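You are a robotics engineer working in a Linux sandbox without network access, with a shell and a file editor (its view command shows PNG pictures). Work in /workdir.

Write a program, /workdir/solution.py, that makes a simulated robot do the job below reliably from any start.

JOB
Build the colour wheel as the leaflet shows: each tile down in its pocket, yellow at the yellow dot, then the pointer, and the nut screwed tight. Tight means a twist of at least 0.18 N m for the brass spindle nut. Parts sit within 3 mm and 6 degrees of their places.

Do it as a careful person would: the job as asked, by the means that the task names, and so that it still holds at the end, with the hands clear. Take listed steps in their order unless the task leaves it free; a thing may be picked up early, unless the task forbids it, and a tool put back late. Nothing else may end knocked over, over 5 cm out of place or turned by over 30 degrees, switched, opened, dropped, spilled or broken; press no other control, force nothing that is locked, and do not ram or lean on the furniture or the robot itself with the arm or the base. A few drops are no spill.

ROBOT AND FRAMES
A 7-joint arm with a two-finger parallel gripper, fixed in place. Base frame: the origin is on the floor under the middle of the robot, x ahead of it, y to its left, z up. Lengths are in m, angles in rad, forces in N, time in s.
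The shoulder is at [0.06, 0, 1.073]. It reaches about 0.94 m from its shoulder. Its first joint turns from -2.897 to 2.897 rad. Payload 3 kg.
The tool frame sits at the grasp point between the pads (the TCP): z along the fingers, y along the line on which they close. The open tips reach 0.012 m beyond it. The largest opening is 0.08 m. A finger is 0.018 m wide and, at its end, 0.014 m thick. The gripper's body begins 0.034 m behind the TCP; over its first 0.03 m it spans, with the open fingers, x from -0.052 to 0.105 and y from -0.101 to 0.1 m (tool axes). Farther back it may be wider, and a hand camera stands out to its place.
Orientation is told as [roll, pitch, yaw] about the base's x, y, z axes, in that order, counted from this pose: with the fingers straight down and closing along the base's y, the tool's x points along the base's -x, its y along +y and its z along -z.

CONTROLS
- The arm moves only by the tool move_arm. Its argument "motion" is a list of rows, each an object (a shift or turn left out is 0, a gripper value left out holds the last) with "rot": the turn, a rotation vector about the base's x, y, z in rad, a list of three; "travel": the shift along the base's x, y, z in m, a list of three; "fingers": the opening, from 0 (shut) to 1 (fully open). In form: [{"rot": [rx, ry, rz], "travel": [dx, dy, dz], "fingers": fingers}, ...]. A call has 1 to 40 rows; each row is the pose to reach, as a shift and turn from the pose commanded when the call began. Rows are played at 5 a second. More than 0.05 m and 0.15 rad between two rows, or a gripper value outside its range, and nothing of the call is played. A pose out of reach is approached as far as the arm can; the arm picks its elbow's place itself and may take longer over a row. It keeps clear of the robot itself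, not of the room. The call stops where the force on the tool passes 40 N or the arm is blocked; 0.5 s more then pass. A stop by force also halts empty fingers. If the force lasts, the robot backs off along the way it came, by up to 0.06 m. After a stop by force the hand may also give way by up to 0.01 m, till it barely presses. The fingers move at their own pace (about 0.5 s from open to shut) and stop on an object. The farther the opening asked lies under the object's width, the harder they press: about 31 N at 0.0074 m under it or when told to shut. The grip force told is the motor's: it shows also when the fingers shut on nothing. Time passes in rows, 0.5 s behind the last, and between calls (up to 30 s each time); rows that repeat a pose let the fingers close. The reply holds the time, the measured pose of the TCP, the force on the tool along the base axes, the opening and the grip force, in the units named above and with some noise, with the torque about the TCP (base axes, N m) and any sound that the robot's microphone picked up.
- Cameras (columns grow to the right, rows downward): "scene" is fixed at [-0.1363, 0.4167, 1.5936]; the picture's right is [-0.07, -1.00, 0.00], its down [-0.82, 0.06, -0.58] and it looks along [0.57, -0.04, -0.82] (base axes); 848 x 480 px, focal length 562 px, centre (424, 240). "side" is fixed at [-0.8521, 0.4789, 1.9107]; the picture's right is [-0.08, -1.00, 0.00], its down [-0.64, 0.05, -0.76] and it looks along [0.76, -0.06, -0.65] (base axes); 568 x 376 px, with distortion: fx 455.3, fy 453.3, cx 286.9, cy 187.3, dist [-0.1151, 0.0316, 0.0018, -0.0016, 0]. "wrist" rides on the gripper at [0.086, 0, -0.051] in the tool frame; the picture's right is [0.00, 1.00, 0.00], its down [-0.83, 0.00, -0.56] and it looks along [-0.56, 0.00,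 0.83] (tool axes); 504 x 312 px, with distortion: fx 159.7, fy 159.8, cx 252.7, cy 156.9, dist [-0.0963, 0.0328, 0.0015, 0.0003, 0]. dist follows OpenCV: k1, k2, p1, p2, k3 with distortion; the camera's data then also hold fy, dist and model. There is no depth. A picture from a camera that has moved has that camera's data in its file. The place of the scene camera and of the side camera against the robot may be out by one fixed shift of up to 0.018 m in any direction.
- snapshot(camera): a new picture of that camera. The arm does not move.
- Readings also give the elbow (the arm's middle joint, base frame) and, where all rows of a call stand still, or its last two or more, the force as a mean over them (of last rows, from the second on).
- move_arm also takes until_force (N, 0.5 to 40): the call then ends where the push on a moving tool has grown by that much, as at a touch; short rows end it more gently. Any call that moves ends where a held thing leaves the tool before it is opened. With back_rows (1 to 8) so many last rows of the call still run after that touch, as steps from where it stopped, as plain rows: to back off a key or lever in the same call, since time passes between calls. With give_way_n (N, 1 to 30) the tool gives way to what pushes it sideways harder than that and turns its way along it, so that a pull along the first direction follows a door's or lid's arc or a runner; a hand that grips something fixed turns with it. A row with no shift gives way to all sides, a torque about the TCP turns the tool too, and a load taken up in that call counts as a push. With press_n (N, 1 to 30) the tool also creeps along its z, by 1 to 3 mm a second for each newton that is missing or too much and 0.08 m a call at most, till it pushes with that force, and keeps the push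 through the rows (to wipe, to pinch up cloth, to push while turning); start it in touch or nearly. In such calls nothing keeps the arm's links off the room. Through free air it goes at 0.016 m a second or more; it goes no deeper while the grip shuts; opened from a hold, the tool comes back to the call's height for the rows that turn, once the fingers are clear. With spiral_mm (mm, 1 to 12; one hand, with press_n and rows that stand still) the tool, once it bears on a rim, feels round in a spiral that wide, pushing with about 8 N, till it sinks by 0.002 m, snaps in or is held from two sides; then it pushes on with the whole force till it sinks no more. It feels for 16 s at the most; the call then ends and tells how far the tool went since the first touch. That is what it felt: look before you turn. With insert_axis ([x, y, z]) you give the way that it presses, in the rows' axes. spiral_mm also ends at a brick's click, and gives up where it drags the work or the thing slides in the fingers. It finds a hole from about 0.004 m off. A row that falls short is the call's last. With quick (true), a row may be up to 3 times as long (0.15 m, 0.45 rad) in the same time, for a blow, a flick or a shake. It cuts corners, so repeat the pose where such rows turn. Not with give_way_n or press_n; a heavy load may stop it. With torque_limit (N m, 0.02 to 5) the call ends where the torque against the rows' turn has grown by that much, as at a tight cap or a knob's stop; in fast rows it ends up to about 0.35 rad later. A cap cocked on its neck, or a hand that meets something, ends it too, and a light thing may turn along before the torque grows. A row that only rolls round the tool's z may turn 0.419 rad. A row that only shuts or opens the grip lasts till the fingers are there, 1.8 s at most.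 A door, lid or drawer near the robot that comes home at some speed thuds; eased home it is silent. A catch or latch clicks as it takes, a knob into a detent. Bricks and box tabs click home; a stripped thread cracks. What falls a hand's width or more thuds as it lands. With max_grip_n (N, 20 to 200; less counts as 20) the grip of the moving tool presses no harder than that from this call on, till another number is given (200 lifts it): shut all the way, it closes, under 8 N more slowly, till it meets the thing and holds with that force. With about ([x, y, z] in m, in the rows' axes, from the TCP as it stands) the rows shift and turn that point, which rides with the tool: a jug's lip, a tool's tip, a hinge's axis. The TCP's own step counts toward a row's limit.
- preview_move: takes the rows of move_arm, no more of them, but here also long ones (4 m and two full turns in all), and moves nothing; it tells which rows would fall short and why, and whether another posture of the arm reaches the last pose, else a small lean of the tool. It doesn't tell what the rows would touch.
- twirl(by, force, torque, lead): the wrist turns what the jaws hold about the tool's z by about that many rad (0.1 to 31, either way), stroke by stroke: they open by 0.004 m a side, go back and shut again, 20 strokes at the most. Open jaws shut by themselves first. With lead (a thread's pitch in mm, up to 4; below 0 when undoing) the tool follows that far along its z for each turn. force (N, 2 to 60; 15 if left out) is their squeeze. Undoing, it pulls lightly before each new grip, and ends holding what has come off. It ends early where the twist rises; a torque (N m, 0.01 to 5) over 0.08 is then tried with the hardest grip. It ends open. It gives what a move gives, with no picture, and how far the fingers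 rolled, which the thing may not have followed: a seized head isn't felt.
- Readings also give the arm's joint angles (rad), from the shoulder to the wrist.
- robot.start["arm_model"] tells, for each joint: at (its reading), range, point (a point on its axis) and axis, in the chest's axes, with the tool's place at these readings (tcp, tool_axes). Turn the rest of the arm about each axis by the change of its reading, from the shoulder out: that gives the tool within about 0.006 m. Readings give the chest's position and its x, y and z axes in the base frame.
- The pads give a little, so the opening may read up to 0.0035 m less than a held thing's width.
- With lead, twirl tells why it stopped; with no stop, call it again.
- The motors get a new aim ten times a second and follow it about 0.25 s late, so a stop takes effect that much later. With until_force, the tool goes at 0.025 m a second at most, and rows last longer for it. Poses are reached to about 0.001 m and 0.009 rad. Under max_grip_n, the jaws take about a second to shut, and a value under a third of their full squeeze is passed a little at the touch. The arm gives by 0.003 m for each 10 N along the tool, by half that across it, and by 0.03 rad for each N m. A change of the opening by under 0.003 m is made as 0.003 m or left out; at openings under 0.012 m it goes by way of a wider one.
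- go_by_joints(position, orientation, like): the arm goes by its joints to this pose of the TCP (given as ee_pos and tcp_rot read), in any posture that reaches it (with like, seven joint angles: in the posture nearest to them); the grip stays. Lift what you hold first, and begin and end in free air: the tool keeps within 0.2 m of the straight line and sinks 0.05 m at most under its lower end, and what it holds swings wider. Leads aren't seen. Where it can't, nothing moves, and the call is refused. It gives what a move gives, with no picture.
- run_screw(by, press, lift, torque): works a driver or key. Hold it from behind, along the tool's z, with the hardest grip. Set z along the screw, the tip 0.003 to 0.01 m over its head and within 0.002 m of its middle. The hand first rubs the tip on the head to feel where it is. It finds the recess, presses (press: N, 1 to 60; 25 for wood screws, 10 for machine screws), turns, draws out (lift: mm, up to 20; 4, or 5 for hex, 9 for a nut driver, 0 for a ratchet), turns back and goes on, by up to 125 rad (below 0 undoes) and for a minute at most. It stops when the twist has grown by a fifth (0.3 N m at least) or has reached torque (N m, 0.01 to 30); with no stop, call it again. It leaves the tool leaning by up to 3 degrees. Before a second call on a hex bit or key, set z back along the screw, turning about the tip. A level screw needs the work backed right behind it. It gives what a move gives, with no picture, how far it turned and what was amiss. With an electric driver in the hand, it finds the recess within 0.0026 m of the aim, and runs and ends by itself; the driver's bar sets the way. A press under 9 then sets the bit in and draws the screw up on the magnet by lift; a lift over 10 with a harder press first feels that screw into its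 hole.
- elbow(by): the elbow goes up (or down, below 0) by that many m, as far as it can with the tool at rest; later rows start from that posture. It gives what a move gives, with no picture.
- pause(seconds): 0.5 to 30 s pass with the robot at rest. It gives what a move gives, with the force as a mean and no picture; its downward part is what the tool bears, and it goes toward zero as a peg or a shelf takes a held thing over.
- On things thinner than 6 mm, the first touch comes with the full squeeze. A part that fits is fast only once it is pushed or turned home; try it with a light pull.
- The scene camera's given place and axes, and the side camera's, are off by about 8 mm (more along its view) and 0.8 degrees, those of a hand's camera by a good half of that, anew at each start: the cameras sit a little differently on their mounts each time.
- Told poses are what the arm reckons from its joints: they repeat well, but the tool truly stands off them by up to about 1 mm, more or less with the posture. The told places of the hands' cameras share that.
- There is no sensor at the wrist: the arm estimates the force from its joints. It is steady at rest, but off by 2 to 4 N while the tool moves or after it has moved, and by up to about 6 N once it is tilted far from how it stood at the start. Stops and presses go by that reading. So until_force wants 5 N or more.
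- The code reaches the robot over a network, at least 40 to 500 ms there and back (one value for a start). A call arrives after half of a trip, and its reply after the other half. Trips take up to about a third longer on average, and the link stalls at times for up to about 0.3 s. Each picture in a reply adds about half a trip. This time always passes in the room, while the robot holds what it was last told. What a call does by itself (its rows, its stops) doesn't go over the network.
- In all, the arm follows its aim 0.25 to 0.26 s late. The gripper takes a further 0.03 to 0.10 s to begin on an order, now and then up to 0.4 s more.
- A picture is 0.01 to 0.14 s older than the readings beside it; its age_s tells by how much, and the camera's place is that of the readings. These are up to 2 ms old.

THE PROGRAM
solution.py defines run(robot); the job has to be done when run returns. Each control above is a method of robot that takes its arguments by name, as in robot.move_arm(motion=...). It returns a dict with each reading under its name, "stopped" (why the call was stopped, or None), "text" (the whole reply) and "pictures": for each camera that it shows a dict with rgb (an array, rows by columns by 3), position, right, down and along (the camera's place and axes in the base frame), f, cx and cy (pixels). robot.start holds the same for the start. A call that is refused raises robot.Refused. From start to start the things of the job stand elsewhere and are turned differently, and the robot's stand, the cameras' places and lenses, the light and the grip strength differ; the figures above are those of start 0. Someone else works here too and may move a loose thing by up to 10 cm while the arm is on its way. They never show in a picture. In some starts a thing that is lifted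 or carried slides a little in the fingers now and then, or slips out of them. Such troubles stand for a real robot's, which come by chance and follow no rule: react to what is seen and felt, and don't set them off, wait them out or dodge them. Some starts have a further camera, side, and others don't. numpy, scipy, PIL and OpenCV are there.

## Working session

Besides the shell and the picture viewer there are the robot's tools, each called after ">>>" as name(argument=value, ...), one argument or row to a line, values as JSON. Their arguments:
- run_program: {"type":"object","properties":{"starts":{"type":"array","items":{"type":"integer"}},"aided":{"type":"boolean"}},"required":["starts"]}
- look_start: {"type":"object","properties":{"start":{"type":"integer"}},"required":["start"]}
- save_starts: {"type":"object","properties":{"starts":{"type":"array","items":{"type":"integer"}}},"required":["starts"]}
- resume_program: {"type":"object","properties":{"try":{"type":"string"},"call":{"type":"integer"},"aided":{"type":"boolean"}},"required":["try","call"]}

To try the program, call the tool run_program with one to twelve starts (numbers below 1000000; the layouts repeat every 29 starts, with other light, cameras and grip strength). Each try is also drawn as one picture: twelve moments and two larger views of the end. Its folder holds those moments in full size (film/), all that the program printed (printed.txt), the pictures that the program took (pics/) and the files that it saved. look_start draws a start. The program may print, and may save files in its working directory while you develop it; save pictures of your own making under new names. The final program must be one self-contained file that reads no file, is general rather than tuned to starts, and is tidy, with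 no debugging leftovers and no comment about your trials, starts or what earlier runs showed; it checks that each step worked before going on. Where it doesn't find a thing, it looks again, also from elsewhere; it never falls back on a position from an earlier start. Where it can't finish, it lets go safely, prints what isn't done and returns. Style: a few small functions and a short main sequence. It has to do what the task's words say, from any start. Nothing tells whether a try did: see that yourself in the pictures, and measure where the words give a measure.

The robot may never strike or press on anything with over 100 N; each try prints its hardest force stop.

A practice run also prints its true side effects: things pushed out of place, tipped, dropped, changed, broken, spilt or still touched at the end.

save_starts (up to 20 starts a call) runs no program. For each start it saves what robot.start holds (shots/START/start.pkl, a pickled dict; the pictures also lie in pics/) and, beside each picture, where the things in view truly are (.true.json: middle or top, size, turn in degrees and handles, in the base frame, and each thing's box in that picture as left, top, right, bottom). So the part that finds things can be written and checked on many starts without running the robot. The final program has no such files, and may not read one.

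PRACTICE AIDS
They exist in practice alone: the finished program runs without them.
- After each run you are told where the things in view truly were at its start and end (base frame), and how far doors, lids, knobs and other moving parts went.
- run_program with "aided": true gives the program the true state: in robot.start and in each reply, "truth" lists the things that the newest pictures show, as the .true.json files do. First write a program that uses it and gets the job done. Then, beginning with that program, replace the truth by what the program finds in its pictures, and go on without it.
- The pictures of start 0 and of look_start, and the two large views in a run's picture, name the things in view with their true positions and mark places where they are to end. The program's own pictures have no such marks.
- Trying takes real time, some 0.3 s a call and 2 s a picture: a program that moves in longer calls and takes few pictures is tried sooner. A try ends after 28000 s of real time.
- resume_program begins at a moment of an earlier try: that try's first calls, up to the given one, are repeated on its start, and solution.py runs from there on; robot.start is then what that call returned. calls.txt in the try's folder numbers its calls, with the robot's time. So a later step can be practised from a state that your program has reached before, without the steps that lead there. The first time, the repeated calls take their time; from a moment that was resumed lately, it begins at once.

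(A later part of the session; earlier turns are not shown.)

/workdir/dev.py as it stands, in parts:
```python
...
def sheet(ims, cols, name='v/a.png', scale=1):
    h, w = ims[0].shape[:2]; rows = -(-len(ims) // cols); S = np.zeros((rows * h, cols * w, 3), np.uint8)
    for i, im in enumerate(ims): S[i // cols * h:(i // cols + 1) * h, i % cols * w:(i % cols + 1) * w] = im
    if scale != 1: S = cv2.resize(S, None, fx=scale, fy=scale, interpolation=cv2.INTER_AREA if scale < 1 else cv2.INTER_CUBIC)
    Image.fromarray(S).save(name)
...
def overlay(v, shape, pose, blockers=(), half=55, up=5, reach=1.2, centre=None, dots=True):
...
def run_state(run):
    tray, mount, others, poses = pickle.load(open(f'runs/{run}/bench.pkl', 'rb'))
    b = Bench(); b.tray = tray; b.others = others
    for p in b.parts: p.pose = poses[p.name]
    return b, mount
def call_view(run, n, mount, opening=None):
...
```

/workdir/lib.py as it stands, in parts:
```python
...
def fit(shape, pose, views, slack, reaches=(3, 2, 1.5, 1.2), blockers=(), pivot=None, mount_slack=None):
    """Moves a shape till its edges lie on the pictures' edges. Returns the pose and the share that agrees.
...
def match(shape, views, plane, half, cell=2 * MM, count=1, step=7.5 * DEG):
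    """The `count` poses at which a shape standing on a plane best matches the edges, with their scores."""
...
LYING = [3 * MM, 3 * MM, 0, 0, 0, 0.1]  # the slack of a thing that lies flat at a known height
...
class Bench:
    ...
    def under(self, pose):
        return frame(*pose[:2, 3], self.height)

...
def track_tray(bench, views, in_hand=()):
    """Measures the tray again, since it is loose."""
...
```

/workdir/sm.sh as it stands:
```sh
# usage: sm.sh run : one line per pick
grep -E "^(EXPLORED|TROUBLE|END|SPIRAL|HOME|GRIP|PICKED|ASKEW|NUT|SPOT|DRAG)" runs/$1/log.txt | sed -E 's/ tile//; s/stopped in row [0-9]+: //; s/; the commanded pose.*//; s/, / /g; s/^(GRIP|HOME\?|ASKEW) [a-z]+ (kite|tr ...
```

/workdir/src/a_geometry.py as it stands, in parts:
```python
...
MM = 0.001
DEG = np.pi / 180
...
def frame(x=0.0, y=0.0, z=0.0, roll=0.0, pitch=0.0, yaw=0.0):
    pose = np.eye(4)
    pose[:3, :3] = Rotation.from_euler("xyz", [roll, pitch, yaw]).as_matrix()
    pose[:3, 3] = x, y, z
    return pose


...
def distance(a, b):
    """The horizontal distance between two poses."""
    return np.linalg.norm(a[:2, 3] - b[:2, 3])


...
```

```bash
cd /workdir; for r in 2 3 4 5 6 8; do echo == $r; grep -E "PLAN pointer|PLAN nut|PICKED pointer" runs/015_start$r/log.txt | head -3; grep -n "seen nut\|seen pointer" runs/015_start$r/log.txt | head -2|cut -c1-200;  grep EXPLORED runs/015_start$r/log.txt; done; sed -n 668,712p runs/015_start2/log.txt | cut -c1-220
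```

```text
== 2
PLAN pointer [938.1, -28.8, 740.0] [0.0, 0.0, 76.1] None 0.1s
PLAN pointer [937.8, -29.4, 740.0] [0.0, 0.0, 76.0] None 0.1s
PLAN pointer [937.9, -29.4, 740.0] [0.0, 0.0, 76.0] None 0.1s
44:  seen nut 3.5s [601.0, -63.0] q=0.82 hsv=[39.04, 0.69, 0.47]; [149.0, 416.0] q=0.81 hsv=[1.7, 0.69, 0.9]
46:  seen pointer 5.1s [938.0, -29.0] q=0.64 hsv=[277.5, 0.03, 0.25]
EXPLORED tray [614.9, 120.3, 740.0] [0.0, 0.0, 45.1] mount [-2.3, -0.7, -6.2] [0.0, -0.3, -0.3] missing [] 44.8s
== 3
PLAN pointer [871.1, 223.9, 740.4] [0.0, 0.0, 59.9] None 0.1s
PLAN pointer [871.5, 223.6, 740.4] [0.0, 0.0, 59.7] None 0.1s
PLAN pointer [871.7, 223.6, 740.4] [0.0, 0.0, 59.8] None 0.1s
43:  seen nut 3.6s [42.0, 593.0] q=0.74 hsv=[2.19, 0.72, 0.83]; [490.0, 100.0] q=0.77 hsv=[38.69, 0.74, 0.47]
46:  seen pointer 4.9s [871.0, 224.0] q=0.53 hsv=[30.0, 0.29, 0.33]
EXPLORED tray [508.7, 296.8, 740.4] [0.0, 0.0, 45.0] mount [-1.1, 7.7, -0.3] [-0.1, -0.4, -0.0] missing [] 45.0s
== 4
PLAN pointer [815.3, -311.1, 740.2] [0.0, 0.0, 35.5] None 0.2s
PLAN pointer [814.8, -310.5, 740.2] [0.0, 0.0, 35.4] None 0.2s
PLAN pointer [814.6, -310.4, 740.2] [0.0, 0.0, 35.4] None 0.2s
42:  seen nut 3.6s [500.0, 488.0] q=0.70 hsv=[1.98, 0.68, 0.87]; [461.0, -117.0] q=0.78 hsv=[40.26, 0.75, 0.51]
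45:  seen pointer 5.1s [815.0, -311.0] q=0.44 hsv=[44.21, 0.21, 0.27]
EXPLORED tray [620.0, -50.5, 740.2] [0.0, 0.0, 0.1] mount [-2.3, 2.7, -2.9] [-0.1, 0.3, 0.2] missing [] 45.5s
== 5
PLAN pointer [735.8, -473.1, 740.2] [0.0, 0.0, 50.9] None 0.1s
PLAN pointer [735.1, -473.1, 740.2] [0.0, 0.0, 50.9] None 0.0s
PLAN pointer [735.2, -473.3, 740.2] [0.0, 0.0, 51.0] None 0.0s
46:  seen nut 3.5s [401.0, 390.0] q=0.74 hsv=[359.41, 0.65, 0.91]; [365.0, -231.0] q=0.77 hsv=[38.43, 0.66, 0.46]
48:  seen pointer 5.1s [736.0, -473.0] q=0.54 hsv=[20.93, 0.27, 0.31]
EXPLORED tray [520.9, -149.5, 740.2] [0.0, 0.0, -0.0] mount [-4.1, -5.5, -13.5] [-0.0, -0.1, -0.4] missing [] 45.2s
== 6
PLAN pointer [918.2, 214.6, 740.1] [0.0, 0.0, 85.9] None 0.1s
PLAN pointer [918.3, 214.2, 740.1] [0.0, 0.0, 86.1] None 0.1s
PLAN pointer [918.3, 214.1, 740.1] [0.0, 0.0, 86.1] None 0.1s
42:  seen pointer 5.3s [918.0, 215.0] q=0.50 hsv=[39.51, 0.2, 0.2]
43:  seen nut 3.3s [493.0, 165.0] q=0.80 hsv=[39.78, 0.78, 0.45]; [78.0, 629.0] q=0.73 hsv=[2.48, 0.7, 0.81]
EXPLORED tray [544.7, 332.4, 740.1] [0.0, 0.0, 44.9] mount [-1.2, 2.9, -7.0] [0.0, 0.3, 0.7] missing [] 45.1s
== 8
41:  seen pointer 5.5s [800.0, 297.0] q=0.52 hsv=[315.0, 0.04, 0.21]
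44:  seen nut 3.6s [8.0, 699.0] q=0.66 hsv=[358.98, 0.68, 0.68]; [469.0, 207.0] q=0.72 hsv=[36.69, 0.71, 0.38]
EXPLORED tray [474.4, 401.9, 740.3] [0.0, 0.0, 44.8] mount [3.2, 0.4, -3.5] [-0.2, -0.4, -0.5] missing [] 45.8s
#384 snap wrist
  fit tray ag=0.97 d=[0.4, 0.6, 0.4] [0.0, 0.0, 0.0]
  fit ring ag=0.91 d=[0.1, -0.8, 0.5] [0.7, -0.9, -0.8]
HOME? amber ring tile 0.91 [0.1, -0.8, 0.5] [0.7, -0.9, -0.8]
PLAN pointer [938.1, -28.8, 740.0] [0.0, 0.0, 76.1] None 0.1s
#385 move_arm 8  t=595.5 p=[0.9323, -0.0322, 0.8288] r=[-0.003, -0.782, 0.459] F=[2.0, -1.8, 1.1] w=0.0444 q=[-0.37, 1.29, 0.55, 1.03, 0.05, 0.28, -0.86]  
#386 move_arm 1  t=596.3 p=[0.9318, -0.0319, 0.8201] r=[-0.004, -0.786, 0.456] F=[2.4, -2.2, 2.6] w=0.0444 q=[-0.37, 1.31, 0.56, 1.02, 0.05, 0.26, -0.87]  
#387 snap wrist
  fit pointer ag=0.60 d=[1.3, -1.4, 0.0] [0.0, 0.0, 1.9]
  seen pointer 0.1s 
  fit pointer ag=0.60 d=[2.1, -0.2, 0.0] [0.0, 0.0, 1.9]
  fit pointer ag=0.57 d=[0.3, -1.0, 0.0] [0.0, 0.0, -1.4]
  fit pointer ag=0.57 d=[-1.7, 0.3, 0.0] [0.0, 0.0, 3.0]
  fit pointer ag=0.50 d=[-1.7, 2.2, 0.0] [0.0, 0.0, 2.6]
  fit pointer ag=0.50 d=[0.3, 1.1, 0.0] [0.0, 0.0, 2.5]
  fit pointer ag=0.33 d=[-1.2, -3.0, 0.0] [0.0, 0.0, 0.0]
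  seen pointer 0.2s 
TROUBLE the pointer is no longer where it was
#388 move_arm 3  t=597.9 p=[0.9317, -0.0323, 0.865] r=[-0.005, -0.786, 0.456] F=[2.8, -3.4, 0.5] w=0.0444 q=[-0.38, 1.2, 0.55, 1.1, 0.05, 0.28, -0.83]  
#389 move_arm 1  t=599.2 p=[0.9317, -0.0317, 0.8793] r=[-0.005, -0.786, 0.456] F=[1.8, -3.6, 1.4] w=0.08 q=[-0.39, 1.17, 0.55, 1.12, 0.06, 0.3, -0.82]  
#390 move_arm 9  t=601.7 p=[0.8484, -0.0255, 0.8794] r=[-0.002, -0.002, 0.871] F=[2.2, -0.9, 0.6] w=0.08 q=[-0.17, 1.06, 0.26, 0.93, -0.24, 1.18, -0.82]  
#391 snap wrist
#392 move_arm 16  t=605.7 p=[0.849, -0.0258, 0.8796] r=[-0.002, -0.001, -1.236] F=[-0.5, -2.2, -1.0] w=0.08 q=[0.0, 1.05, -0.07, 0.91, 0.06, 1.18, 1.18]  
#393 snap wrist
#394 move_arm 15  t=609.7 p=[0.848, -0.026, 0.8794] r=[-0.004, -0.002, 0.871] F=[-0.5, -2.6, 0.6] w=0.08 q=[-0.15, 1.06, 0.23, 0.93, -0.22, 1.17, -0.83]  
#395 move_arm 15  t=613.3 p=[0.8481, -0.0257, 0.8795] r=[0.0, 0.003, 2.974] F=[-1.0, -1.7, 0.7] w=0.08 q=[-0.29, 1.1, 0.5, 0.92, -0.48, 1.22, -2.84]  
#396 snap wrist
  fit pointer ag=0.87 d=[1.2, 0.6, 0.0] [0.0, 0.0, 1.0]
  fit pointer ag=0.46 d=[0.0, 0.5, 0.0] [0.0, 0.0, 0.7]
  fit pointer ag=0.42 d=[-1.1, -3.0, 0.0] [0.0, 0.0, -3.2]
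  fit pointer ag=0.39 d=[2.3, 1.8, 0.0] [0.0, 0.0, 2.3]
  fit pointer ag=0.34 d=[-1.7, 0.4, 0.0] [0.0, 0.0, -0.7]
  fit pointer ag=0.36 d=[-0.0, -0.7, 0.0] [0.0, 0.0, 0.4]
  seen pointer 0.4s [938.0, -29.0] q=0.49 hsv=[4.62, 0.06, 0.21]
PLAN pointer [937.8, -29.4, 740.0] [0.0, 0.0, 76.0] None 0.1s
#397 move_arm 1  t=617.2 p=[0.8149, -0.0296, 0.8793] r=[0.0, 0.003, 2.969] F=[1.0, -2.6, 0.6] w=0.044 q=[-0.41, 0.96, 0.57, 1.22, -0.52, 1.1, -2.78]  
#398 move_arm 12  t=620.2 p=[0.8149, -0.0295, 0.8798] r=[0.005, -0.395, 1.709] F=[2.0, -2.7, -0.5] w=0.044 q=[-0.43, 1.04, 0.53, 1.07, -0.08, 1.21, -1.8]  
#399 move_arm 12  t=623.1 p=[0.8147, -0.0301, 0.8797] r=[-0.002, -0.787, 0.452] F=[1.3, -1.3, 2.3] w=0.044 q=[-0.6, 0.85, 0.68, 1.77, 0.49, 0.0, -1.22]  
#400 elbow 0 {'by': 0.1} t=624.6 p=[0.8148, -0.0298, 0.8796] r=[-0.002, -0.787, 0.457] F=[2.6, -1.8, 1.5] w=0.044 q=[-0.41, 0.78, 0.48, 1.7, 1.02, 0.11, -1.61]  {'out of reach, approached as far as the arm can': 'row 1'}
#401 move_arm 1  t=625.3 p=[0.8148, -0.0298, 0.8797] r=[-0.002, -0.785, 0.457] F=[2.1, -1.5, 1.3] w=0.044 q=[-0.41, 0.78, 0.48, 1.7, 1.02, 0.11, -1.61]  
#402 move_arm 3  t=626.7 p=[0.9314, -0.033, 0.8799] r=[0.009, -0.78, 0.447] F=[-0.4, -1.9, 2.5] w=0.044 q=[-0.14, 1.1, 0.16, 1.07, 0.72, 0.39, -1.15]  
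#403 move_arm 2  t=627.8 p=[0.9315, -0.0324, 0.82] r=[0.002, -0.786, 0.449] F=[0.6, -3.0, 3.0] w=0.044 q=[-0.15, 1.23, 0.2, 0.97, 0.72, 0.35, -1.2]  
#404 snap wrist
  fit pointer ag=0.65 d=[1.5, -1.3, 0.0] [0.0, 0.0, 1.9]
  seen pointer 0.1s 
```

```bash
cd /workdir; cat > t40.py <<'E'
from dev import *
ims=[]
for run,n in (('015_start2',387),):
    b,m=run_state(run); p=[q for q in b.parts if q.name=='pointer'][0]
    v=call_view(run,n,m); ims.append(cv2.resize(v.rgb,(1008,624),interpolation=cv2.INTER_CUBIC))
    v=call_view(run,396,m); ims.append(cv2.resize(v.rgb,(1008,624),interpolation=cv2.INTER_CUBIC))
sheet(ims,1)
E
rm -f v/a.png; python3 t40.py; ls runs/015_start2 | head; ls shots/2/pics
```

```text
bench.pkl
calls.txt
film
film.png
log.txt
pics
printed.txt
solution.py
000_scene.json
000_scene.png
000_scene.true.json
000_side.json
000_side.png
000_side.true.json
000_wrist.json
000_wrist.png
000_wrist.true.json
```

View /workdir/v/a.png

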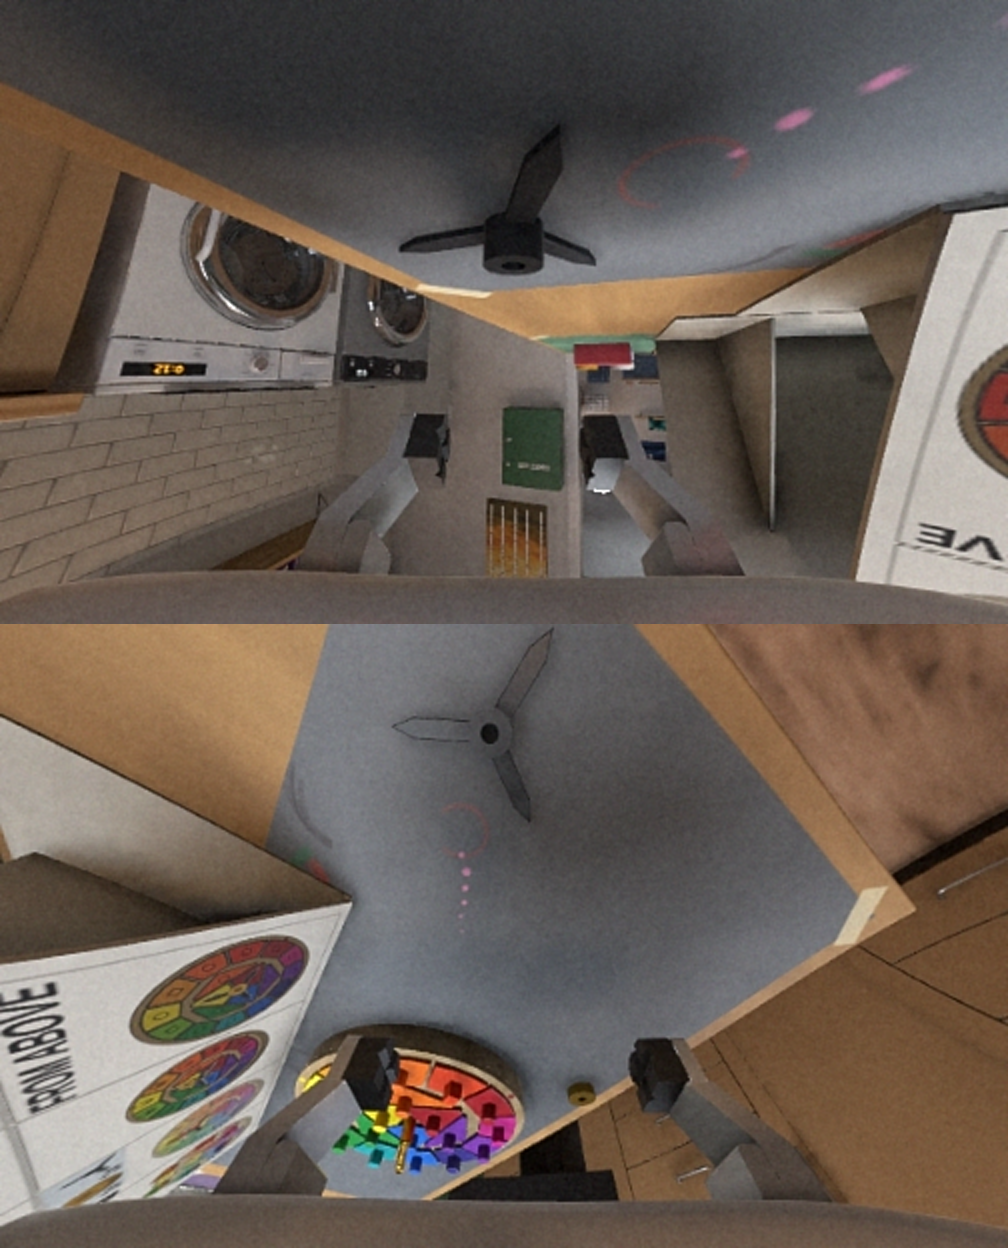

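View /workdir/shots/2/pics/000_scene.png

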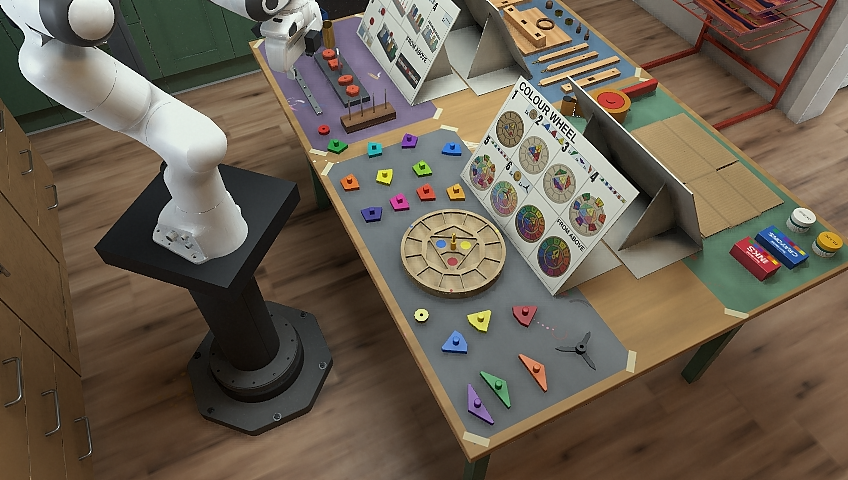

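```bash
cd /workdir; for r in 3 5; do echo == $r; grep -B9 -m2 "hand met" runs/015_start$r/log.txt | sed -e 's/ q=\[[^]]*\]//' | cut -c1-260; done; echo; for r in 4 6; do echo == $r; grep -A14 -m1 "PLAN pointer" runs/015_start$r/log.txt | sed -e 's/ q=\[[^]]*\]//' | cut -c1-200; done
```

```text
== 3
#460 elbow 0 {'by': 0.1} t=962.1 p=[0.7075, 0.2442, 0.8293] r=[0.005, -0.785, 1.216] F=[-1.7, -0.4, -1.5] w=0.0444  {'out of reach, approached as far as the arm can': 'row 1'}
#461 move_arm 1  t=963.3 p=[0.7067, 0.2424, 0.829] r=[-0.007, -0.791, 1.225] F=[0.8, -1.7, -0.9] w=0.0444  
#462 move_arm 5  t=965.4 p=[0.868, 0.2165, 0.8285] r=[-0.002, -0.789, 1.224] F=[0.4, -0.4, -1.2] w=0.0444  
#463 move_arm 1  t=967.3 p=[0.8683, 0.2164, 0.8202] r=[-0.005, -0.79, 1.224] F=[-0.5, -2.7, -0.6] w=0.0444  
#464 snap wrist
  fit pointer ag=0.68 d=[2.6, 1.5, 0.0] [0.0, 0.0, -0.0]
  seen pointer 0.1s [872.0, 224.0] q=0.40 hsv=[40.0, 0.08, 0.23]
#465 move_arm 1  t=969.4 p=[0.8693, 0.216, 0.8002] r=[-0.005, -0.79, 1.224] F=[0.1, -1.4, 0.0] w=0.0444  
#466 move_arm 2 {'until_force': 8} t=972.0 p=[0.8695, 0.2157, 0.7729] r=[-0.005, -0.787, 1.223] F=[0.0, -1.4, -1.2] w=0.0444 STOP stopped in row 2: the force on the tool changed by as much as was asked; the commanded pose now lies on the row's line, as far alo
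TROUBLE the hand met something on its way down to the pointer
--
#483 move_arm 11  t=1007.4 p=[0.8068, 0.1414, 0.8807] r=[-0.003, -0.414, 0.199] F=[1.4, -1.1, -1.6] w=0.0441  
#484 move_arm 10  t=1010.3 p=[0.8064, 0.1417, 0.8803] r=[-0.009, -0.782, 1.227] F=[-1.0, -1.1, -1.1] w=0.0441  
#485 move_arm 3  t=1012.0 p=[0.8689, 0.2148, 0.8813] r=[-0.005, -0.78, 1.222] F=[-0.3, -0.3, 0.2] w=0.0441  
#486 move_arm 2  t=1013.5 p=[0.8682, 0.2158, 0.8209] r=[-0.007, -0.782, 1.222] F=[0.6, -1.3, -1.2] w=0.0441  
#487 snap wrist
  fit pointer ag=0.68 d=[2.5, 2.1, 0.0] [0.0, 0.0, 0.0]
  seen pointer 0.0s [872.0, 224.0] q=0.40 hsv=[30.0, 0.09, 0.23]
#488 move_arm 1  t=1015.6 p=[0.8692, 0.2153, 0.8001] r=[-0.007, -0.782, 1.23] F=[-0.5, -1.2, -1.1] w=0.0441  
#489 move_arm 2 {'until_force': 8} t=1018.1 p=[0.8691, 0.216, 0.7722] r=[-0.007, -0.778, 1.229] F=[2.2, -0.3, 0.3] w=0.0441 STOP stopped in row 2: the force on the tool changed by as much as was asked; the commanded pose now lies on the row's line, as far alon
TROUBLE the hand met something on its way down to the pointer
== 5
  fit pointer ag=0.66 d=[0.1, 0.6, 0.0] [0.0, 0.0, 2.7]
  fit pointer ag=0.48 d=[-0.5, -1.9, 0.0] [0.0, 0.0, 1.0]
  fit pointer ag=0.42 d=[2.6, 0.3, 0.0] [0.0, 0.0, -0.1]
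  fit pointer ag=0.33 d=[0.7, 0.9, 0.0] [0.0, 0.0, -1.0]
  fit pointer ag=0.41 d=[3.0, -2.2, 0.0] [0.0, 0.0, 2.7]
  fit pointer ag=0.42 d=[2.9, -0.3, 0.0] [0.0, 0.0, -0.2]
  seen pointer 0.1s [737.0, -473.0] q=0.42 hsv=[30.0, 0.01, 0.3]
#512 move_arm 1  t=967.7 p=[0.7317, -0.477, 0.8001] r=[0.004, -0.783, 0.614] F=[-0.1, 0.5, -0.9] w=0.0439  
#513 move_arm 2 {'until_force': 8} t=970.0 p=[0.7313, -0.4773, 0.7731] r=[0.004, -0.782, 0.613] F=[1.5, -0.1, -0.1] w=0.0439 STOP stopped in row 2: the force on the tool changed by as much as was asked; the commanded pose now lies on the row's line, as far alo
TROUBLE the hand met something on its way down to the pointer

== 4
PLAN pointer [815.3, -311.1, 740.2] [0.0, 0.0, 35.5] None 0.2s
#455 move_arm 7  t=732.7 p=[0.7158, -0.2491, 0.8268] r=[0.007, 0.014, 0.548] F=[-1.4, -1.4, 0.1] w=0.0801  
#456 move_arm 9  t=735.1 p=[0.7156, -0.2486, 0.8272] r=[-0.003, -0.78, 0.97] F=[-1.4, -2.0, -0.2] w=0.0801  
#457 elbow 0 {'by': 0.1} t=736.3 p=[0.7162, -0.2493, 0.8269] r=[0.0, -0.782, 0.972] F=[-0.5, -0.5, -1.7] w=0.0801  {'out of reach, approached as far as the arm can': 'row 1'}
#458 move_arm 1  t=737.0 p=[0.7172, -0.2497, 0.829] r=[0.0, -0.782, 0.974] F=[-1.4, -0.1, -1.5] w=0.0801  
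#459 move_arm 3  t=738.4 p=[0.7903, -0.3018, 0.8278] r=[0.003, -0.78, 0.972] F=[-1.0, 0.0, -0.5] w=0.0801  
#460 move_arm 1  t=739.2 p=[0.7904, -0.3025, 0.8202] r=[0.0, -0.782, 0.974] F=[-0.5, -1.5, -0.4] w=0.0801  
#461 snap wrist
  fit pointer ag=0.62 d=[-0.3, 2.8, 0.0] [0.0, 0.0, 1.8]
  seen pointer 0.1s 
  fit pointer ag=0.61 d=[-1.6, 2.4, 0.0] [0.0, 0.0, 1.8]
  fit pointer ag=0.34 d=[-0.3, 0.5, 0.0] [0.0, 0.0, 0.2]
  fit pointer ag=0.50 d=[3.6, -2.3, 0.0] [0.0, 0.0, 2.0]
  fit pointer ag=0.54 d=[-1.3, -1.5, 0.0] [0.0, 0.0, 0.7]
  fit pointer ag=0.37 d=[0.9, 1.0, 0.0] [0.0, 0.0, -1.0]
== 6
PLAN pointer [918.2, 214.6, 740.1] [0.0, 0.0, 85.9] None 0.1s
#388 move_arm 11  t=730.4 p=[0.9127, 0.21, 0.8278] r=[0.005, -0.789, 0.621] F=[0.9, -2.7, -1.2] w=0.0444  
#389 move_arm 1  t=731.5 p=[0.9126, 0.2106, 0.8203] r=[0.001, -0.791, 0.625] F=[-1.3, -3.6, -1.5] w=0.0444  
#390 snap wrist
  fit pointer ag=0.39 d=[3.1, -0.9, 0.0] [0.0, 0.0, 2.3]
  seen pointer 0.1s 
  fit pointer ag=0.61 d=[-0.1, -1.0, 0.0] [0.0, 0.0, -3.1]
  fit pointer ag=0.45 d=[1.1, -1.4, 0.0] [0.0, 0.0, 0.3]
  fit pointer ag=0.46 d=[-0.3, -1.4, 0.0] [0.0, 0.0, -3.4]
  fit pointer ag=0.26 d=[1.1, -0.9, 0.0] [0.0, 0.0, 1.5]
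  fit pointer ag=0.31 d=[0.5, 1.3, 0.0] [0.0, 0.0, 1.1]
  fit pointer ag=0.29 d=[0.4, -0.3, 0.0] [0.0, 0.0, 0.1]
  seen pointer 0.2s 
TROUBLE the pointer is no longer where it was
#391 move_arm 3  t=733.8 p=[0.9125, 0.2105, 0.864] r=[0.003, -0.789, 0.623] F=[-0.8, -1.9, -2.4] w=0.0444  
```

```bash
cd /workdir; sh sm.sh 015_start8 600; grep -B12 -m1 "no longer" runs/015_start8/log.txt | sed -e 's/ q=\[[^]]*\]//' | cut -c1-260; for r in 2 3; do grep -B14 -m1 "red ring tile is no longer" runs/015_start$r/log.txt | sed -e 's/ q=\[[^]]*\]//' | cut -c1-200; done
```

```text
EXPLORED tray [474.4 401.9 740.3] [0.0 0.0 44.8] mount [3.2 0.4 -3.5] [-0.2 -0.4 -0.5] missing [] 45.8s | 
PICKED blue kite [180.0 0.0] 0 w=0.0128 | GRIP 0.79 0.79 [-1.0 0.2 -0.5] [0.0 0.0 -0.6] | HOME? 0.84 [-0.6 0.1 -0.4] [0.2 -0.5 -0.7] | TROUBLE the yellow kite is no longer where it was | ASKEW [-78.3 -183.1 -17.5] [12.5 5.8 -145.0] | 
PICKED yellow kite [250.0 0.0] 0 w=0.0125 | SPOT [554.9 241.9 740.3] [0.0 0.0 -99.2] 1.4s | TROUBLE the yellow kite is no longer where it was | ASKEW None | 
PICKED red kite [30.0 0.0] 0 w=0.013 | TROUBLE the arm did not get there (the held thing left the tool | HOME? 0.65 [0.0 -0.2 0.1] [-1.5 -0.2 0.0] | TROUBLE the yellow kite is no longer where it was | ASKEW None | TROUBLE the yellow kite is no longer where it was | ASKEW None | TROUBLE the yellow kite is no longer where it was | HOME? 0.62 [-0.1 0.4 -3.6] [-1.3 1.8 -0.7] | HOME? 0.67 [-0.1 -0.1 -0.1] [-0.3 1.1 -0.8] | HOME? 0.81 [-0.3 -0.2 0.1] [0.8 0.8 0.6] | HOME? 0.70 [-0.3 -0.3 -3.1] [0.8 -0.5 0.4] | HOME? 0.60 [0.4 0.0 -4.4] [-1.4 0.5 -1.4] | HOME? 0.65 [-0.2 -0.7 -3.0] [2.7 0.2 0.7] | HO
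#60 move_arm 5  t=116.4 p=[0.5673, 0.2402, 0.8297] r=[-0.002, 0.0, 1.387] F=[-0.9, 1.6, -0.4] w=0.0367  
#61 snap wrist
  fit kite ag=0.57 d=[-0.9, -0.5, 0.0] [0.0, 0.0, 1.0]
  seen kite 0.1s 
  fit kite ag=0.52 d=[0.3, -1.0, 0.0] [0.0, 0.0, 0.1]
  fit kite ag=0.33 d=[-0.9, 0.2, 0.0] [0.0, 0.0, 2.5]
  fit kite ag=0.43 d=[-0.8, -1.1, 0.0] [0.0, 0.0, 2.7]
  fit kite ag=0.49 d=[1.4, -0.9, 0.0] [0.0, 0.0, -10.2]
  fit kite ag=0.43 d=[-1.9, 0.3, 0.0] [0.0, 0.0, -0.2]
  fit kite ag=0.41 d=[2.7, -0.4, 0.0] [0.0, 0.0, 1.5]
  fit kite ag=0.38 d=[-1.5, 2.0, 0.0] [0.0, 0.0, -3.3]
  seen kite 0.3s 
TROUBLE the yellow kite tile is no longer where it was
  seen ring 0.1s 
  fit ring ag=0.54 d=[-0.2, 0.7, 0.0] [0.0, 0.0, 0.7]
  fit ring ag=0.41 d=[-0.2, -0.8, 0.0] [0.0, 0.0, -0.5]
  fit ring ag=0.43 d=[-0.4, -0.1, 0.0] [0.0, 0.0, 6.4]
  fit ring ag=0.38 d=[-0.6, -0.7, 0.0] [0.0, 0.0, -0.9]
  fit ring ag=0.41 d=[-0.8, -0.1, 0.0] [0.0, 0.0, -4.5]
  fit ring ag=0.43 d=[1.5, -0.5, 0.0] [0.0, 0.0, 1.5]
  fit ring ag=0.51 d=[0.7, -0.5, 0.0] [0.0, 0.0, 1.3]
  fit ring ag=0.45 d=[-0.4, 1.5, 0.0] [0.0, 0.0, -1.0]
  fit ring ag=0.62 d=[2.2, 0.7, 0.0] [0.0, 0.0, 0.1]
  fit ring ag=0.29 d=[-0.1, 0.4, 0.0] [0.0, 0.0, -3.4]
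  fit ring ag=0.40 d=[1.3, -0.5, 0.0] [0.0, 0.0, -0.2]
  fit ring ag=0.37 d=[-1.4, 0.2, 0.0] [0.0, 0.0, 0.5]
  seen ring 0.4s 
TROUBLE the red ring tile is no longer where it was
  fit ring ag=0.45 d=[-0.7, 1.1, 0.0] [0.0, 0.0, 0.3]
  fit ring ag=0.32 d=[-0.8, 1.2, 0.0] [0.0, 0.0, 0.3]
  fit ring ag=0.30 d=[1.9, -0.6, 0.0] [0.0, 0.0, 6.9]
  fit ring ag=0.58 d=[0.2, -0.0, 0.0] [0.0, 0.0, -1.6]
  fit ring ag=0.32 d=[0.1, 0.0, 0.0] [0.0, 0.0, -1.3]
  fit ring ag=0.32 d=[-0.7, -0.1, 0.0] [0.0, 0.0, 2.4]
  fit ring ag=0.54 d=[1.0, 0.3, 0.0] [0.0, 0.0, 1.5]
  fit ring ag=0.32 d=[-1.3, 1.0, 0.0] [0.0, 0.0, -4.5]
  fit ring ag=0.28 d=[0.0, 0.2, 0.0] [0.0, 0.0, 1.1]
  fit ring ag=0.38 d=[-0.5, 0.2, 0.0] [0.0, 0.0, -1.4]
  fit ring ag=0.26 d=[-1.3, 1.7, 0.0] [0.0, 0.0, 0.2]
  fit ring ag=0.18 d=[-0.4, 0.8, 0.0] [0.0, 0.0, -0.9]
  fit ring ag=0.29 d=[-0.3, 0.8, 0.0] [0.0, 0.0, -0.9]
  seen ring 0.4s 
TROUBLE the red ring tile is no longer where it was
```

```bash
cd /workdir; for r in 2 3 4 5; do grep -B24 -m1 "red ring tile is no longer" runs/015_start$r/log.txt | grep -E "snap|PLAN" | tail -2; done
cat > t40.py <<'E'
from dev import *
import re
ims=[]
def first(run,text):
    n=None
    for l in open(f'runs/{run}/log.txt'):
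        if 'snap wrist' in l: n=int(l.split()[0][1:])
        if text in l: return n
for run,name in (('015_start8','yellow kite tile'),('015_start2','red ring tile'),('015_start3','red ring tile'),('015_start4','red ring tile')):
    b,m=run_state(run); p=[q for q in b.parts if q.name==name][0]
    v=call_view(run,first(run,name+' is no longer'),m)
    ims.append(cv2.resize(v.rgb,(550,340)))
    o=overlay(v,p.shape,p.pose,half=55,up=5); ims.append(o[105:445])
sheet(ims,2)
E
rm -f v/a.png; python3 t40.py
```

```text
PLAN red ring tile [809.5, 14.6, 740.0] [0.0, 0.0, 107.8] (170, 0) 1.1s
#230 snap wrist
PLAN red ring tile [710.1, 180.8, 740.4] [0.0, 0.0, 111.8] (170, 0) 1.1s
#208 snap wrist
PLAN red ring tile [686.9, -240.0, 740.2] [0.0, 0.0, 80.5] (250, 0) 1.2s
#219 snap wrist
PLAN red ring tile [578.6, -337.2, 740.2] [0.0, 0.0, 67.0] (170, 0) 1.4s
#264 snap wrist
```

View /workdir/v/a.png

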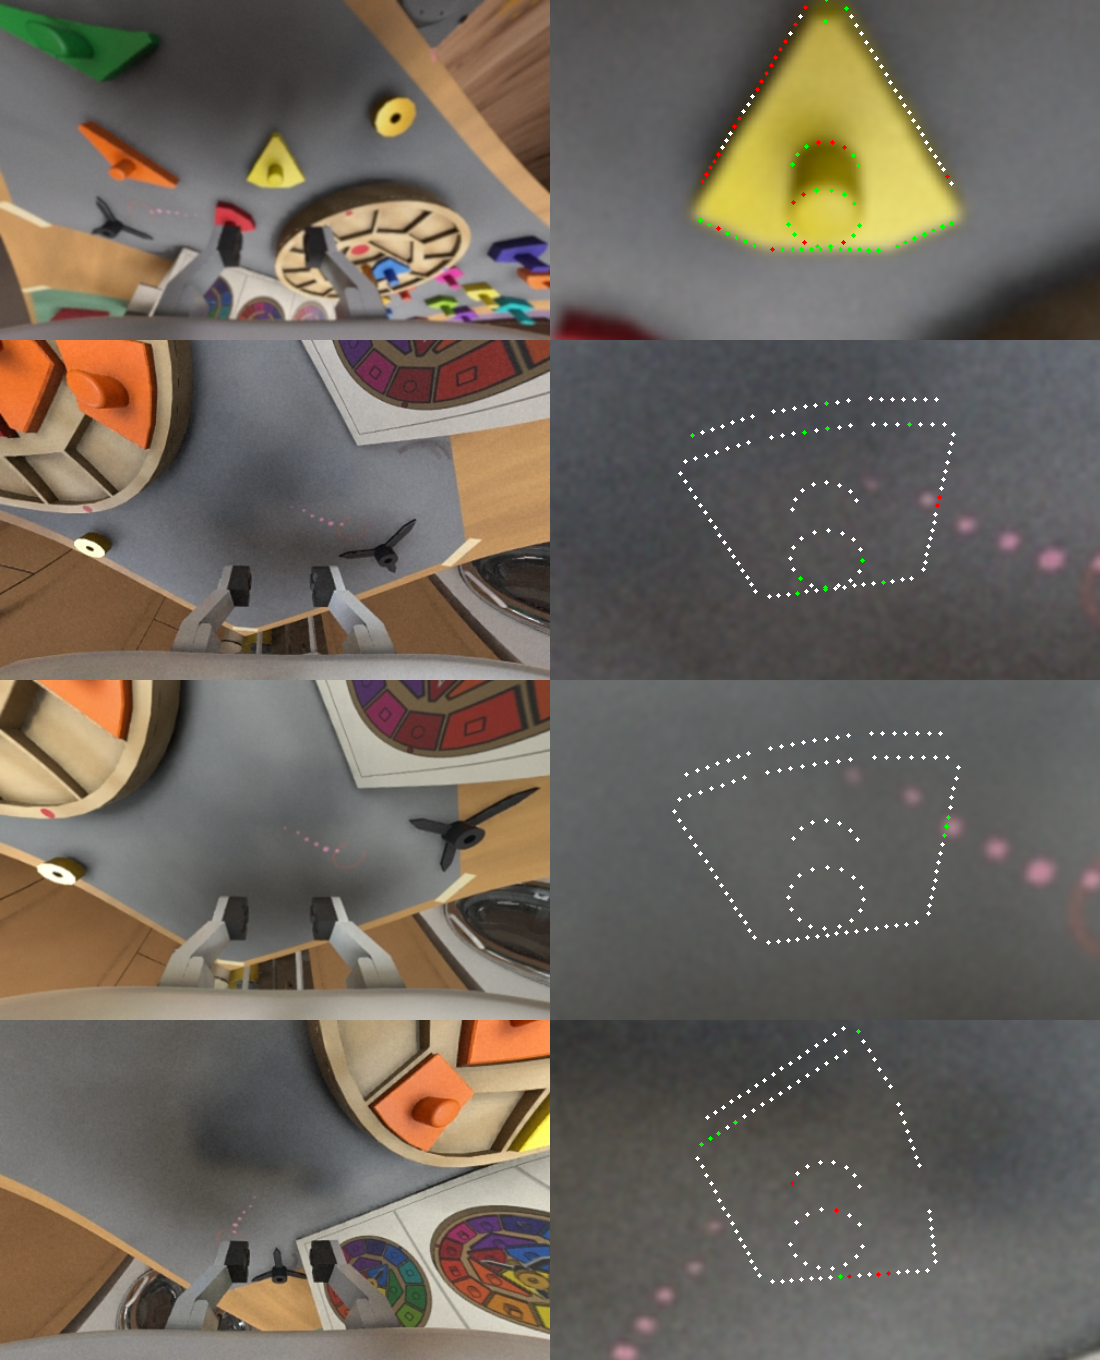

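```bash
cd /workdir; cat > t41.py <<'E'
from dev import *
import re
def hovers(run):
    """(call, part name, planned pose, picked?)"""
    out=[];cur=None
    for l in open(f'runs/{run}/log.txt'):
        m=re.match(r'PLAN (.*?) \[(.*?)\] \[(.*?)\]',l)
        if m: cur=[m[1],frame(*(np.array(eval(m[2]))*MM),yaw=eval(m[3])[2]*DEG)]
        if l.startswith(('SPOT','PICKED','TROUBLE')): cur=None
        if 'snap wrist' in l and cur: out.append((int(l.split()[0][1:]),*cur)); cur=None
    return out
if __name__=='__main__':
  for run in ['015_start%d'%i for i in (2,3,4,5,6,8)]:
    b,m=run_state(run); rows=[]
    for n,name,pose in hovers(run):
        p=[q for q in b.parts if q.name==name][0]; v=call_view(run,n,m)
        (q,s),=match(p.shape,[v],b.under(pose),15*MM); q,a=fit(p.shape,q,[v],LYING)
        rows.append(f"{name[:3]}{p.shape.kind[0]} {s:.2f}/{a:.2f}"+('' if distance(q,pose)<3*MM else '*'))
    print(run,' '.join(rows))
E
python3 t41.py; grep -m5 "seen \(kite\|ring\|tri\)" runs/015_start2/log.txt | head -3 | sed 's/\.0\]/]/g; s/hsv=\[\([0-9]*\)[^]]*\]/h\1/g' | cut -c1-900
```

```text
015_start2 bluk 0.89/0.70 yelk 0.92/0.94 redk 0.88/0.85 viot 0.72/0.90 gret 0.82/0.94 orat 0.81/0.96 orar 0.93/0.92 grer 0.86/0.76 yelr 0.92/0.92 vior 0.88/0.91 blur 0.85/0.95 redr 0.08/0.16* redr 0.82/0.87 indr 0.83/0.93 magr 0.91/0.96 tear 0.88/0.89 verr 0.88/0.79 limr 0.87/0.87 ambr 0.88/0.92 poip 0.65/0.60 poip 0.64/0.62 poip 0.63/0.55 poip 0.65/0.58 poip 0.65/0.61
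015_start3 bluk 0.92/0.91 yelk 0.93/0.96 redk 0.91/0.85 viot 0.71/0.92 gret 0.86/0.93 orat 0.95/0.82 orar 0.92/0.90 grer 0.85/0.92 yelr 0.93/0.85 redr 0.08/0.00* vior 0.81/0.89 blur 0.88/0.91 redr 0.83/0.88 redr 0.85/0.89 indr 0.81/0.65 magr 0.90/0.89 tear 0.90/0.92 verr 0.93/0.90 limr 0.91/0.91 ambr 0.93/0.88 ambr 0.89/0.96 poip 0.60/0.53* poip 0.59/0.50* poip 0.58/0.59 poip 0.59/0.63 poip 0.58/0.49*
015_start4 bluk 0.86/0.94 yelk 0.93/0.96 redk 0.91/0.92 gret 0.82/0.90 viot 0.70/0.82 orat 0.83/0.93 orar 0.92/0.98 grer 0.86/0.91 grer 0.89/0.92 yelr 0.93/0.96 redr 0.12/0.19* vior 0.83/0.93 blur 0.87/0.91 redr 0.79/0.82 redr 0.87/0.95 indr 0.83/0.88 magr 0.89/0.94 verr 0.92/0.80 tear 0.87/0.80 tear 0.87/0.82 tear 0.88/0.93 ambr 0.87/0.91 limr 0.81/0.85 poip 0.60/0.65 poip 0.61/0.62 poip 0.59/0.64 poip 0.61/0.65 poip 0.57/0.64
015_start5 bluk 0.90/0.89 yelk 0.94/0.92 redk 0.91/0.86 redk 0.91/0.90 viot 0.74/0.92 gret 0.78/0.86 orat 0.84/0.94 orar 0.94/0.97 yelr 0.92/0.92 grer 0.88/0.93 blur 0.87/0.97 redr 0.09/0.00* vior 0.76/0.91 redr 0.85/0.96 indr 0.73/0.98 magr 0.91/0.94 tear 0.90/0.83 verr 0.88/0.84 ambr 0.90/0.88 limr 0.85/0.84 limr 0.89/0.86 poip 0.64/0.57* poip 0.66/0.61* poip 0.66/0.63* poip 0.65/0.57* poip 0.64/0.57*
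015_start6 bluk 0.90/0.90 yelk 0.93/0.94 redk 0.87/0.92 viot 0.65/0.93 gret 0.83/0.96 orat 0.90/0.93 orar 0.92/0.93 grer 0.88/0.93 yelr 0.94/0.84 vior 0.90/0.94 redr 0.85/0.94 blur 0.69/0.90 blur 0.88/0.91 indr 0.77/0.86 magr 0.91/0.84 verr 0.88/0.84 tear 0.94/0.95 ambr 0.89/0.91 limr 0.84/0.86 poip 0.56/0.62 poip 0.57/0.60 poip 0.57/0.60 poip 0.56/0.62 poip 0.58/0.57
015_start8 bluk 0.90/0.43 yelk 0.93/0.58 yelk 0.95/0.59 redk 0.89/0.85 yelk 0.95/0.62 yelk 0.96/0.60 yelk 0.96/0.58
  seen ring 8.0s [456.0, 361] q=0.75 h83; [565.0, 308] q=0.77 h38; [297.0, 253] q=0.77 h22; [375.0, 303] q=0.78 h59; [309.0, 391] q=0.79 h183; [442.0, 231] q=0.72 h323; [494.0, 283] q=0.73 h7; [508.0, 459] q=0.74 h216; [208.0, 369] q=0.78 h135; [388.0, 452] q=0.73 h273; [391.0, 174] q=0.61 h241; [605.0, 536] q=0.40 h359; [810.0, 15] q=0.38 h356
  seen triangle 7.1s [861.0, -109] q=0.73 h22; [798.0, -168] q=0.72 h132; [768.0, -218] q=0.61 h273
  seen kite 6.3s [724.0, -32] q=0.79 h55; [690.0, -102] q=0.75 h217; [810.0, 14] q=0.78 h356
```

```bash
cd /workdir; cat > t42.py <<'E'
from dev import *
def blur(rgb):
    g=((rgb.astype(np.float32)/255)**2.2).mean(2)
    def grad(s):
        h=cv2.GaussianBlur(g,(0,0),s); return np.hypot(cv2.Sobel(h,-1,1,0),cv2.Sobel(h,-1,0,1))
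    a,b=grad(0.7),grad(2.0); m=(b>np.percentile(b,95))&(a>=cv2.dilate(a,np.ones((1,3))))
    r=np.percentile(a[m]/b[m],75)
    return np.sqrt(max(0,(4-r*r*0.49)/(r*r-1)))
out=[]
for s in range(29):
    rgb=np.array(Image.open(f'shots/{s}/pics/000_wrist.png').convert('RGB'))
    g=rgb.astype(np.float32).mean(2); n=np.median(abs(g-cv2.blur(g,(3,3))))*1.48
    out.append(f"{s}:{blur(rgb):.2f}/{n:.1f}/{g.mean():.0f}")
print(' '.join(out))
E
python3 t42.py; grep -A22 -m1 "PICKED red kite" runs/015_start8/log.txt | sed -e 's/ q=\[[^]]*\]//' | cut -c1-200
```

```text
0:0.37/1.4/124 1:0.57/1.3/135 2:0.50/2.6/134 3:0.57/1.4/133 4:0.40/2.4/117 5:0.73/1.8/143 6:0.65/1.2/108 7:0.86/2.3/116 8:0.88/1.2/101 9:0.58/1.2/128 10:0.86/1.2/138 11:0.82/1.1/133 12:0.50/2.3/149 13:0.55/1.7/121 14:0.76/1.0/127 15:0.54/1.7/116 16:0.92/1.2/129 17:0.56/1.6/121 18:0.52/2.1/123 19:0.33/2.1/141 20:0.51/2.0/130 21:0.69/2.1/117 22:0.84/1.0/140 23:0.47/2.4/112 24:0.65/1.8/117 25:0.72/2.1/109 26:0.78/1.2/134 27:0.31/2.4/115 28:0.48/2.0/141
PICKED red kite tile [30.0, 0.0] 0 w=0.013
#133 move_arm 14  t=310.8 p=[0.4837, 0.373, 0.832] r=[-0.002, 0.002, -0.794] F=[-0.6, -0.2, 0.4] w=0.0 STOP stopped in row 14: the held thing left the tool; the commanded pose is now the measured one 
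TROUBLE the arm did not get there (stopped in row 14: the held thing left the tool; the commanded pose is now the measured one)
#134 move_arm 1  t=311.9 p=[0.4836, 0.3729, 0.8319] r=[-0.002, 0.002, -0.793] F=[-0.6, -0.1, 0.3] w=0.01  
#135 move_arm 2  t=313.1 p=[0.4831, 0.3726, 0.8648] r=[-0.002, 0.004, -0.793] F=[-1.2, 0.7, -1.1] w=0.01  
#136 move_arm 1  t=314.5 p=[0.4838, 0.3731, 0.8803] r=[-0.002, 0.002, -0.794] F=[-1.1, -0.5, -0.8] w=0.08  
#137 move_arm 3  t=315.8 p=[0.476, 0.3669, 0.8809] r=[-0.002, 0.002, -0.473] F=[-0.4, -0.7, 0.0] w=0.08  
#138 snap wrist
#139 move_arm 16  t=320.2 p=[0.4758, 0.3665, 0.8805] r=[-0.002, 0.0, 1.628] F=[-0.7, -0.6, 0.3] w=0.08  
#140 snap wrist
#141 move_arm 15  t=324.3 p=[0.4761, 0.367, 0.8807] r=[0.004, 0.004, -2.557] F=[-1.6, -0.5, -0.7] w=0.08  
#142 snap wrist
  fit tray ag=0.96 d=[-0.4, 0.2, -0.2] [0.0, 0.0, -0.1]
  fit kite ag=0.65 d=[0.0, -0.2, 0.1] [-1.5, -0.2, 0.0]
HOME? red kite tile 0.65 [0.0, -0.2, 0.1] [-1.5, -0.2, 0.0]
PLAN yellow kite tile [555.9, 242.7, 740.3] [0.0, 0.0, -98.9] (180, 0) 1.7s
#143 move_arm 17  t=330.6 p=[0.5559, 0.2422, 0.8803] r=[-0.003, 0.002, 1.414] F=[-1.0, 0.5, 0.0] w=0.0372  
#144 move_arm 2  t=331.8 p=[0.5553, 0.2428, 0.8297] r=[-0.003, 0.004, 1.417] F=[-1.3, -0.6, 1.4] w=0.0372  
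#145 snap wrist
  fit kite ag=0.62 d=[0.4, -1.0, 0.0] [0.0, 0.0, -0.9]
  seen kite 0.1s 
  fit kite ag=0.60 d=[-0.5, -2.1, 0.0] [0.0, 0.0, -0.7]
  fit kite ag=0.50 d=[-0.7, -0.1, 0.0] [0.0, 0.0, -7.7]
```

```bash
cd /workdir; cat > t43.py <<'E'
from dev import *
b,m=run_state('015_start8'); p=[q for q in b.parts if q.name=='red kite tile'][0]
vs=[call_view('015_start8',n,m) for n in (138,140,142)]
track_tray(b,vs)
sheet([overlay(v,p.shape,b.tray@p.seat,half=45,up=4) for v in vs],3)
E
rm -f v/a.png; python3 t43.py
```

```text
(no output)
```

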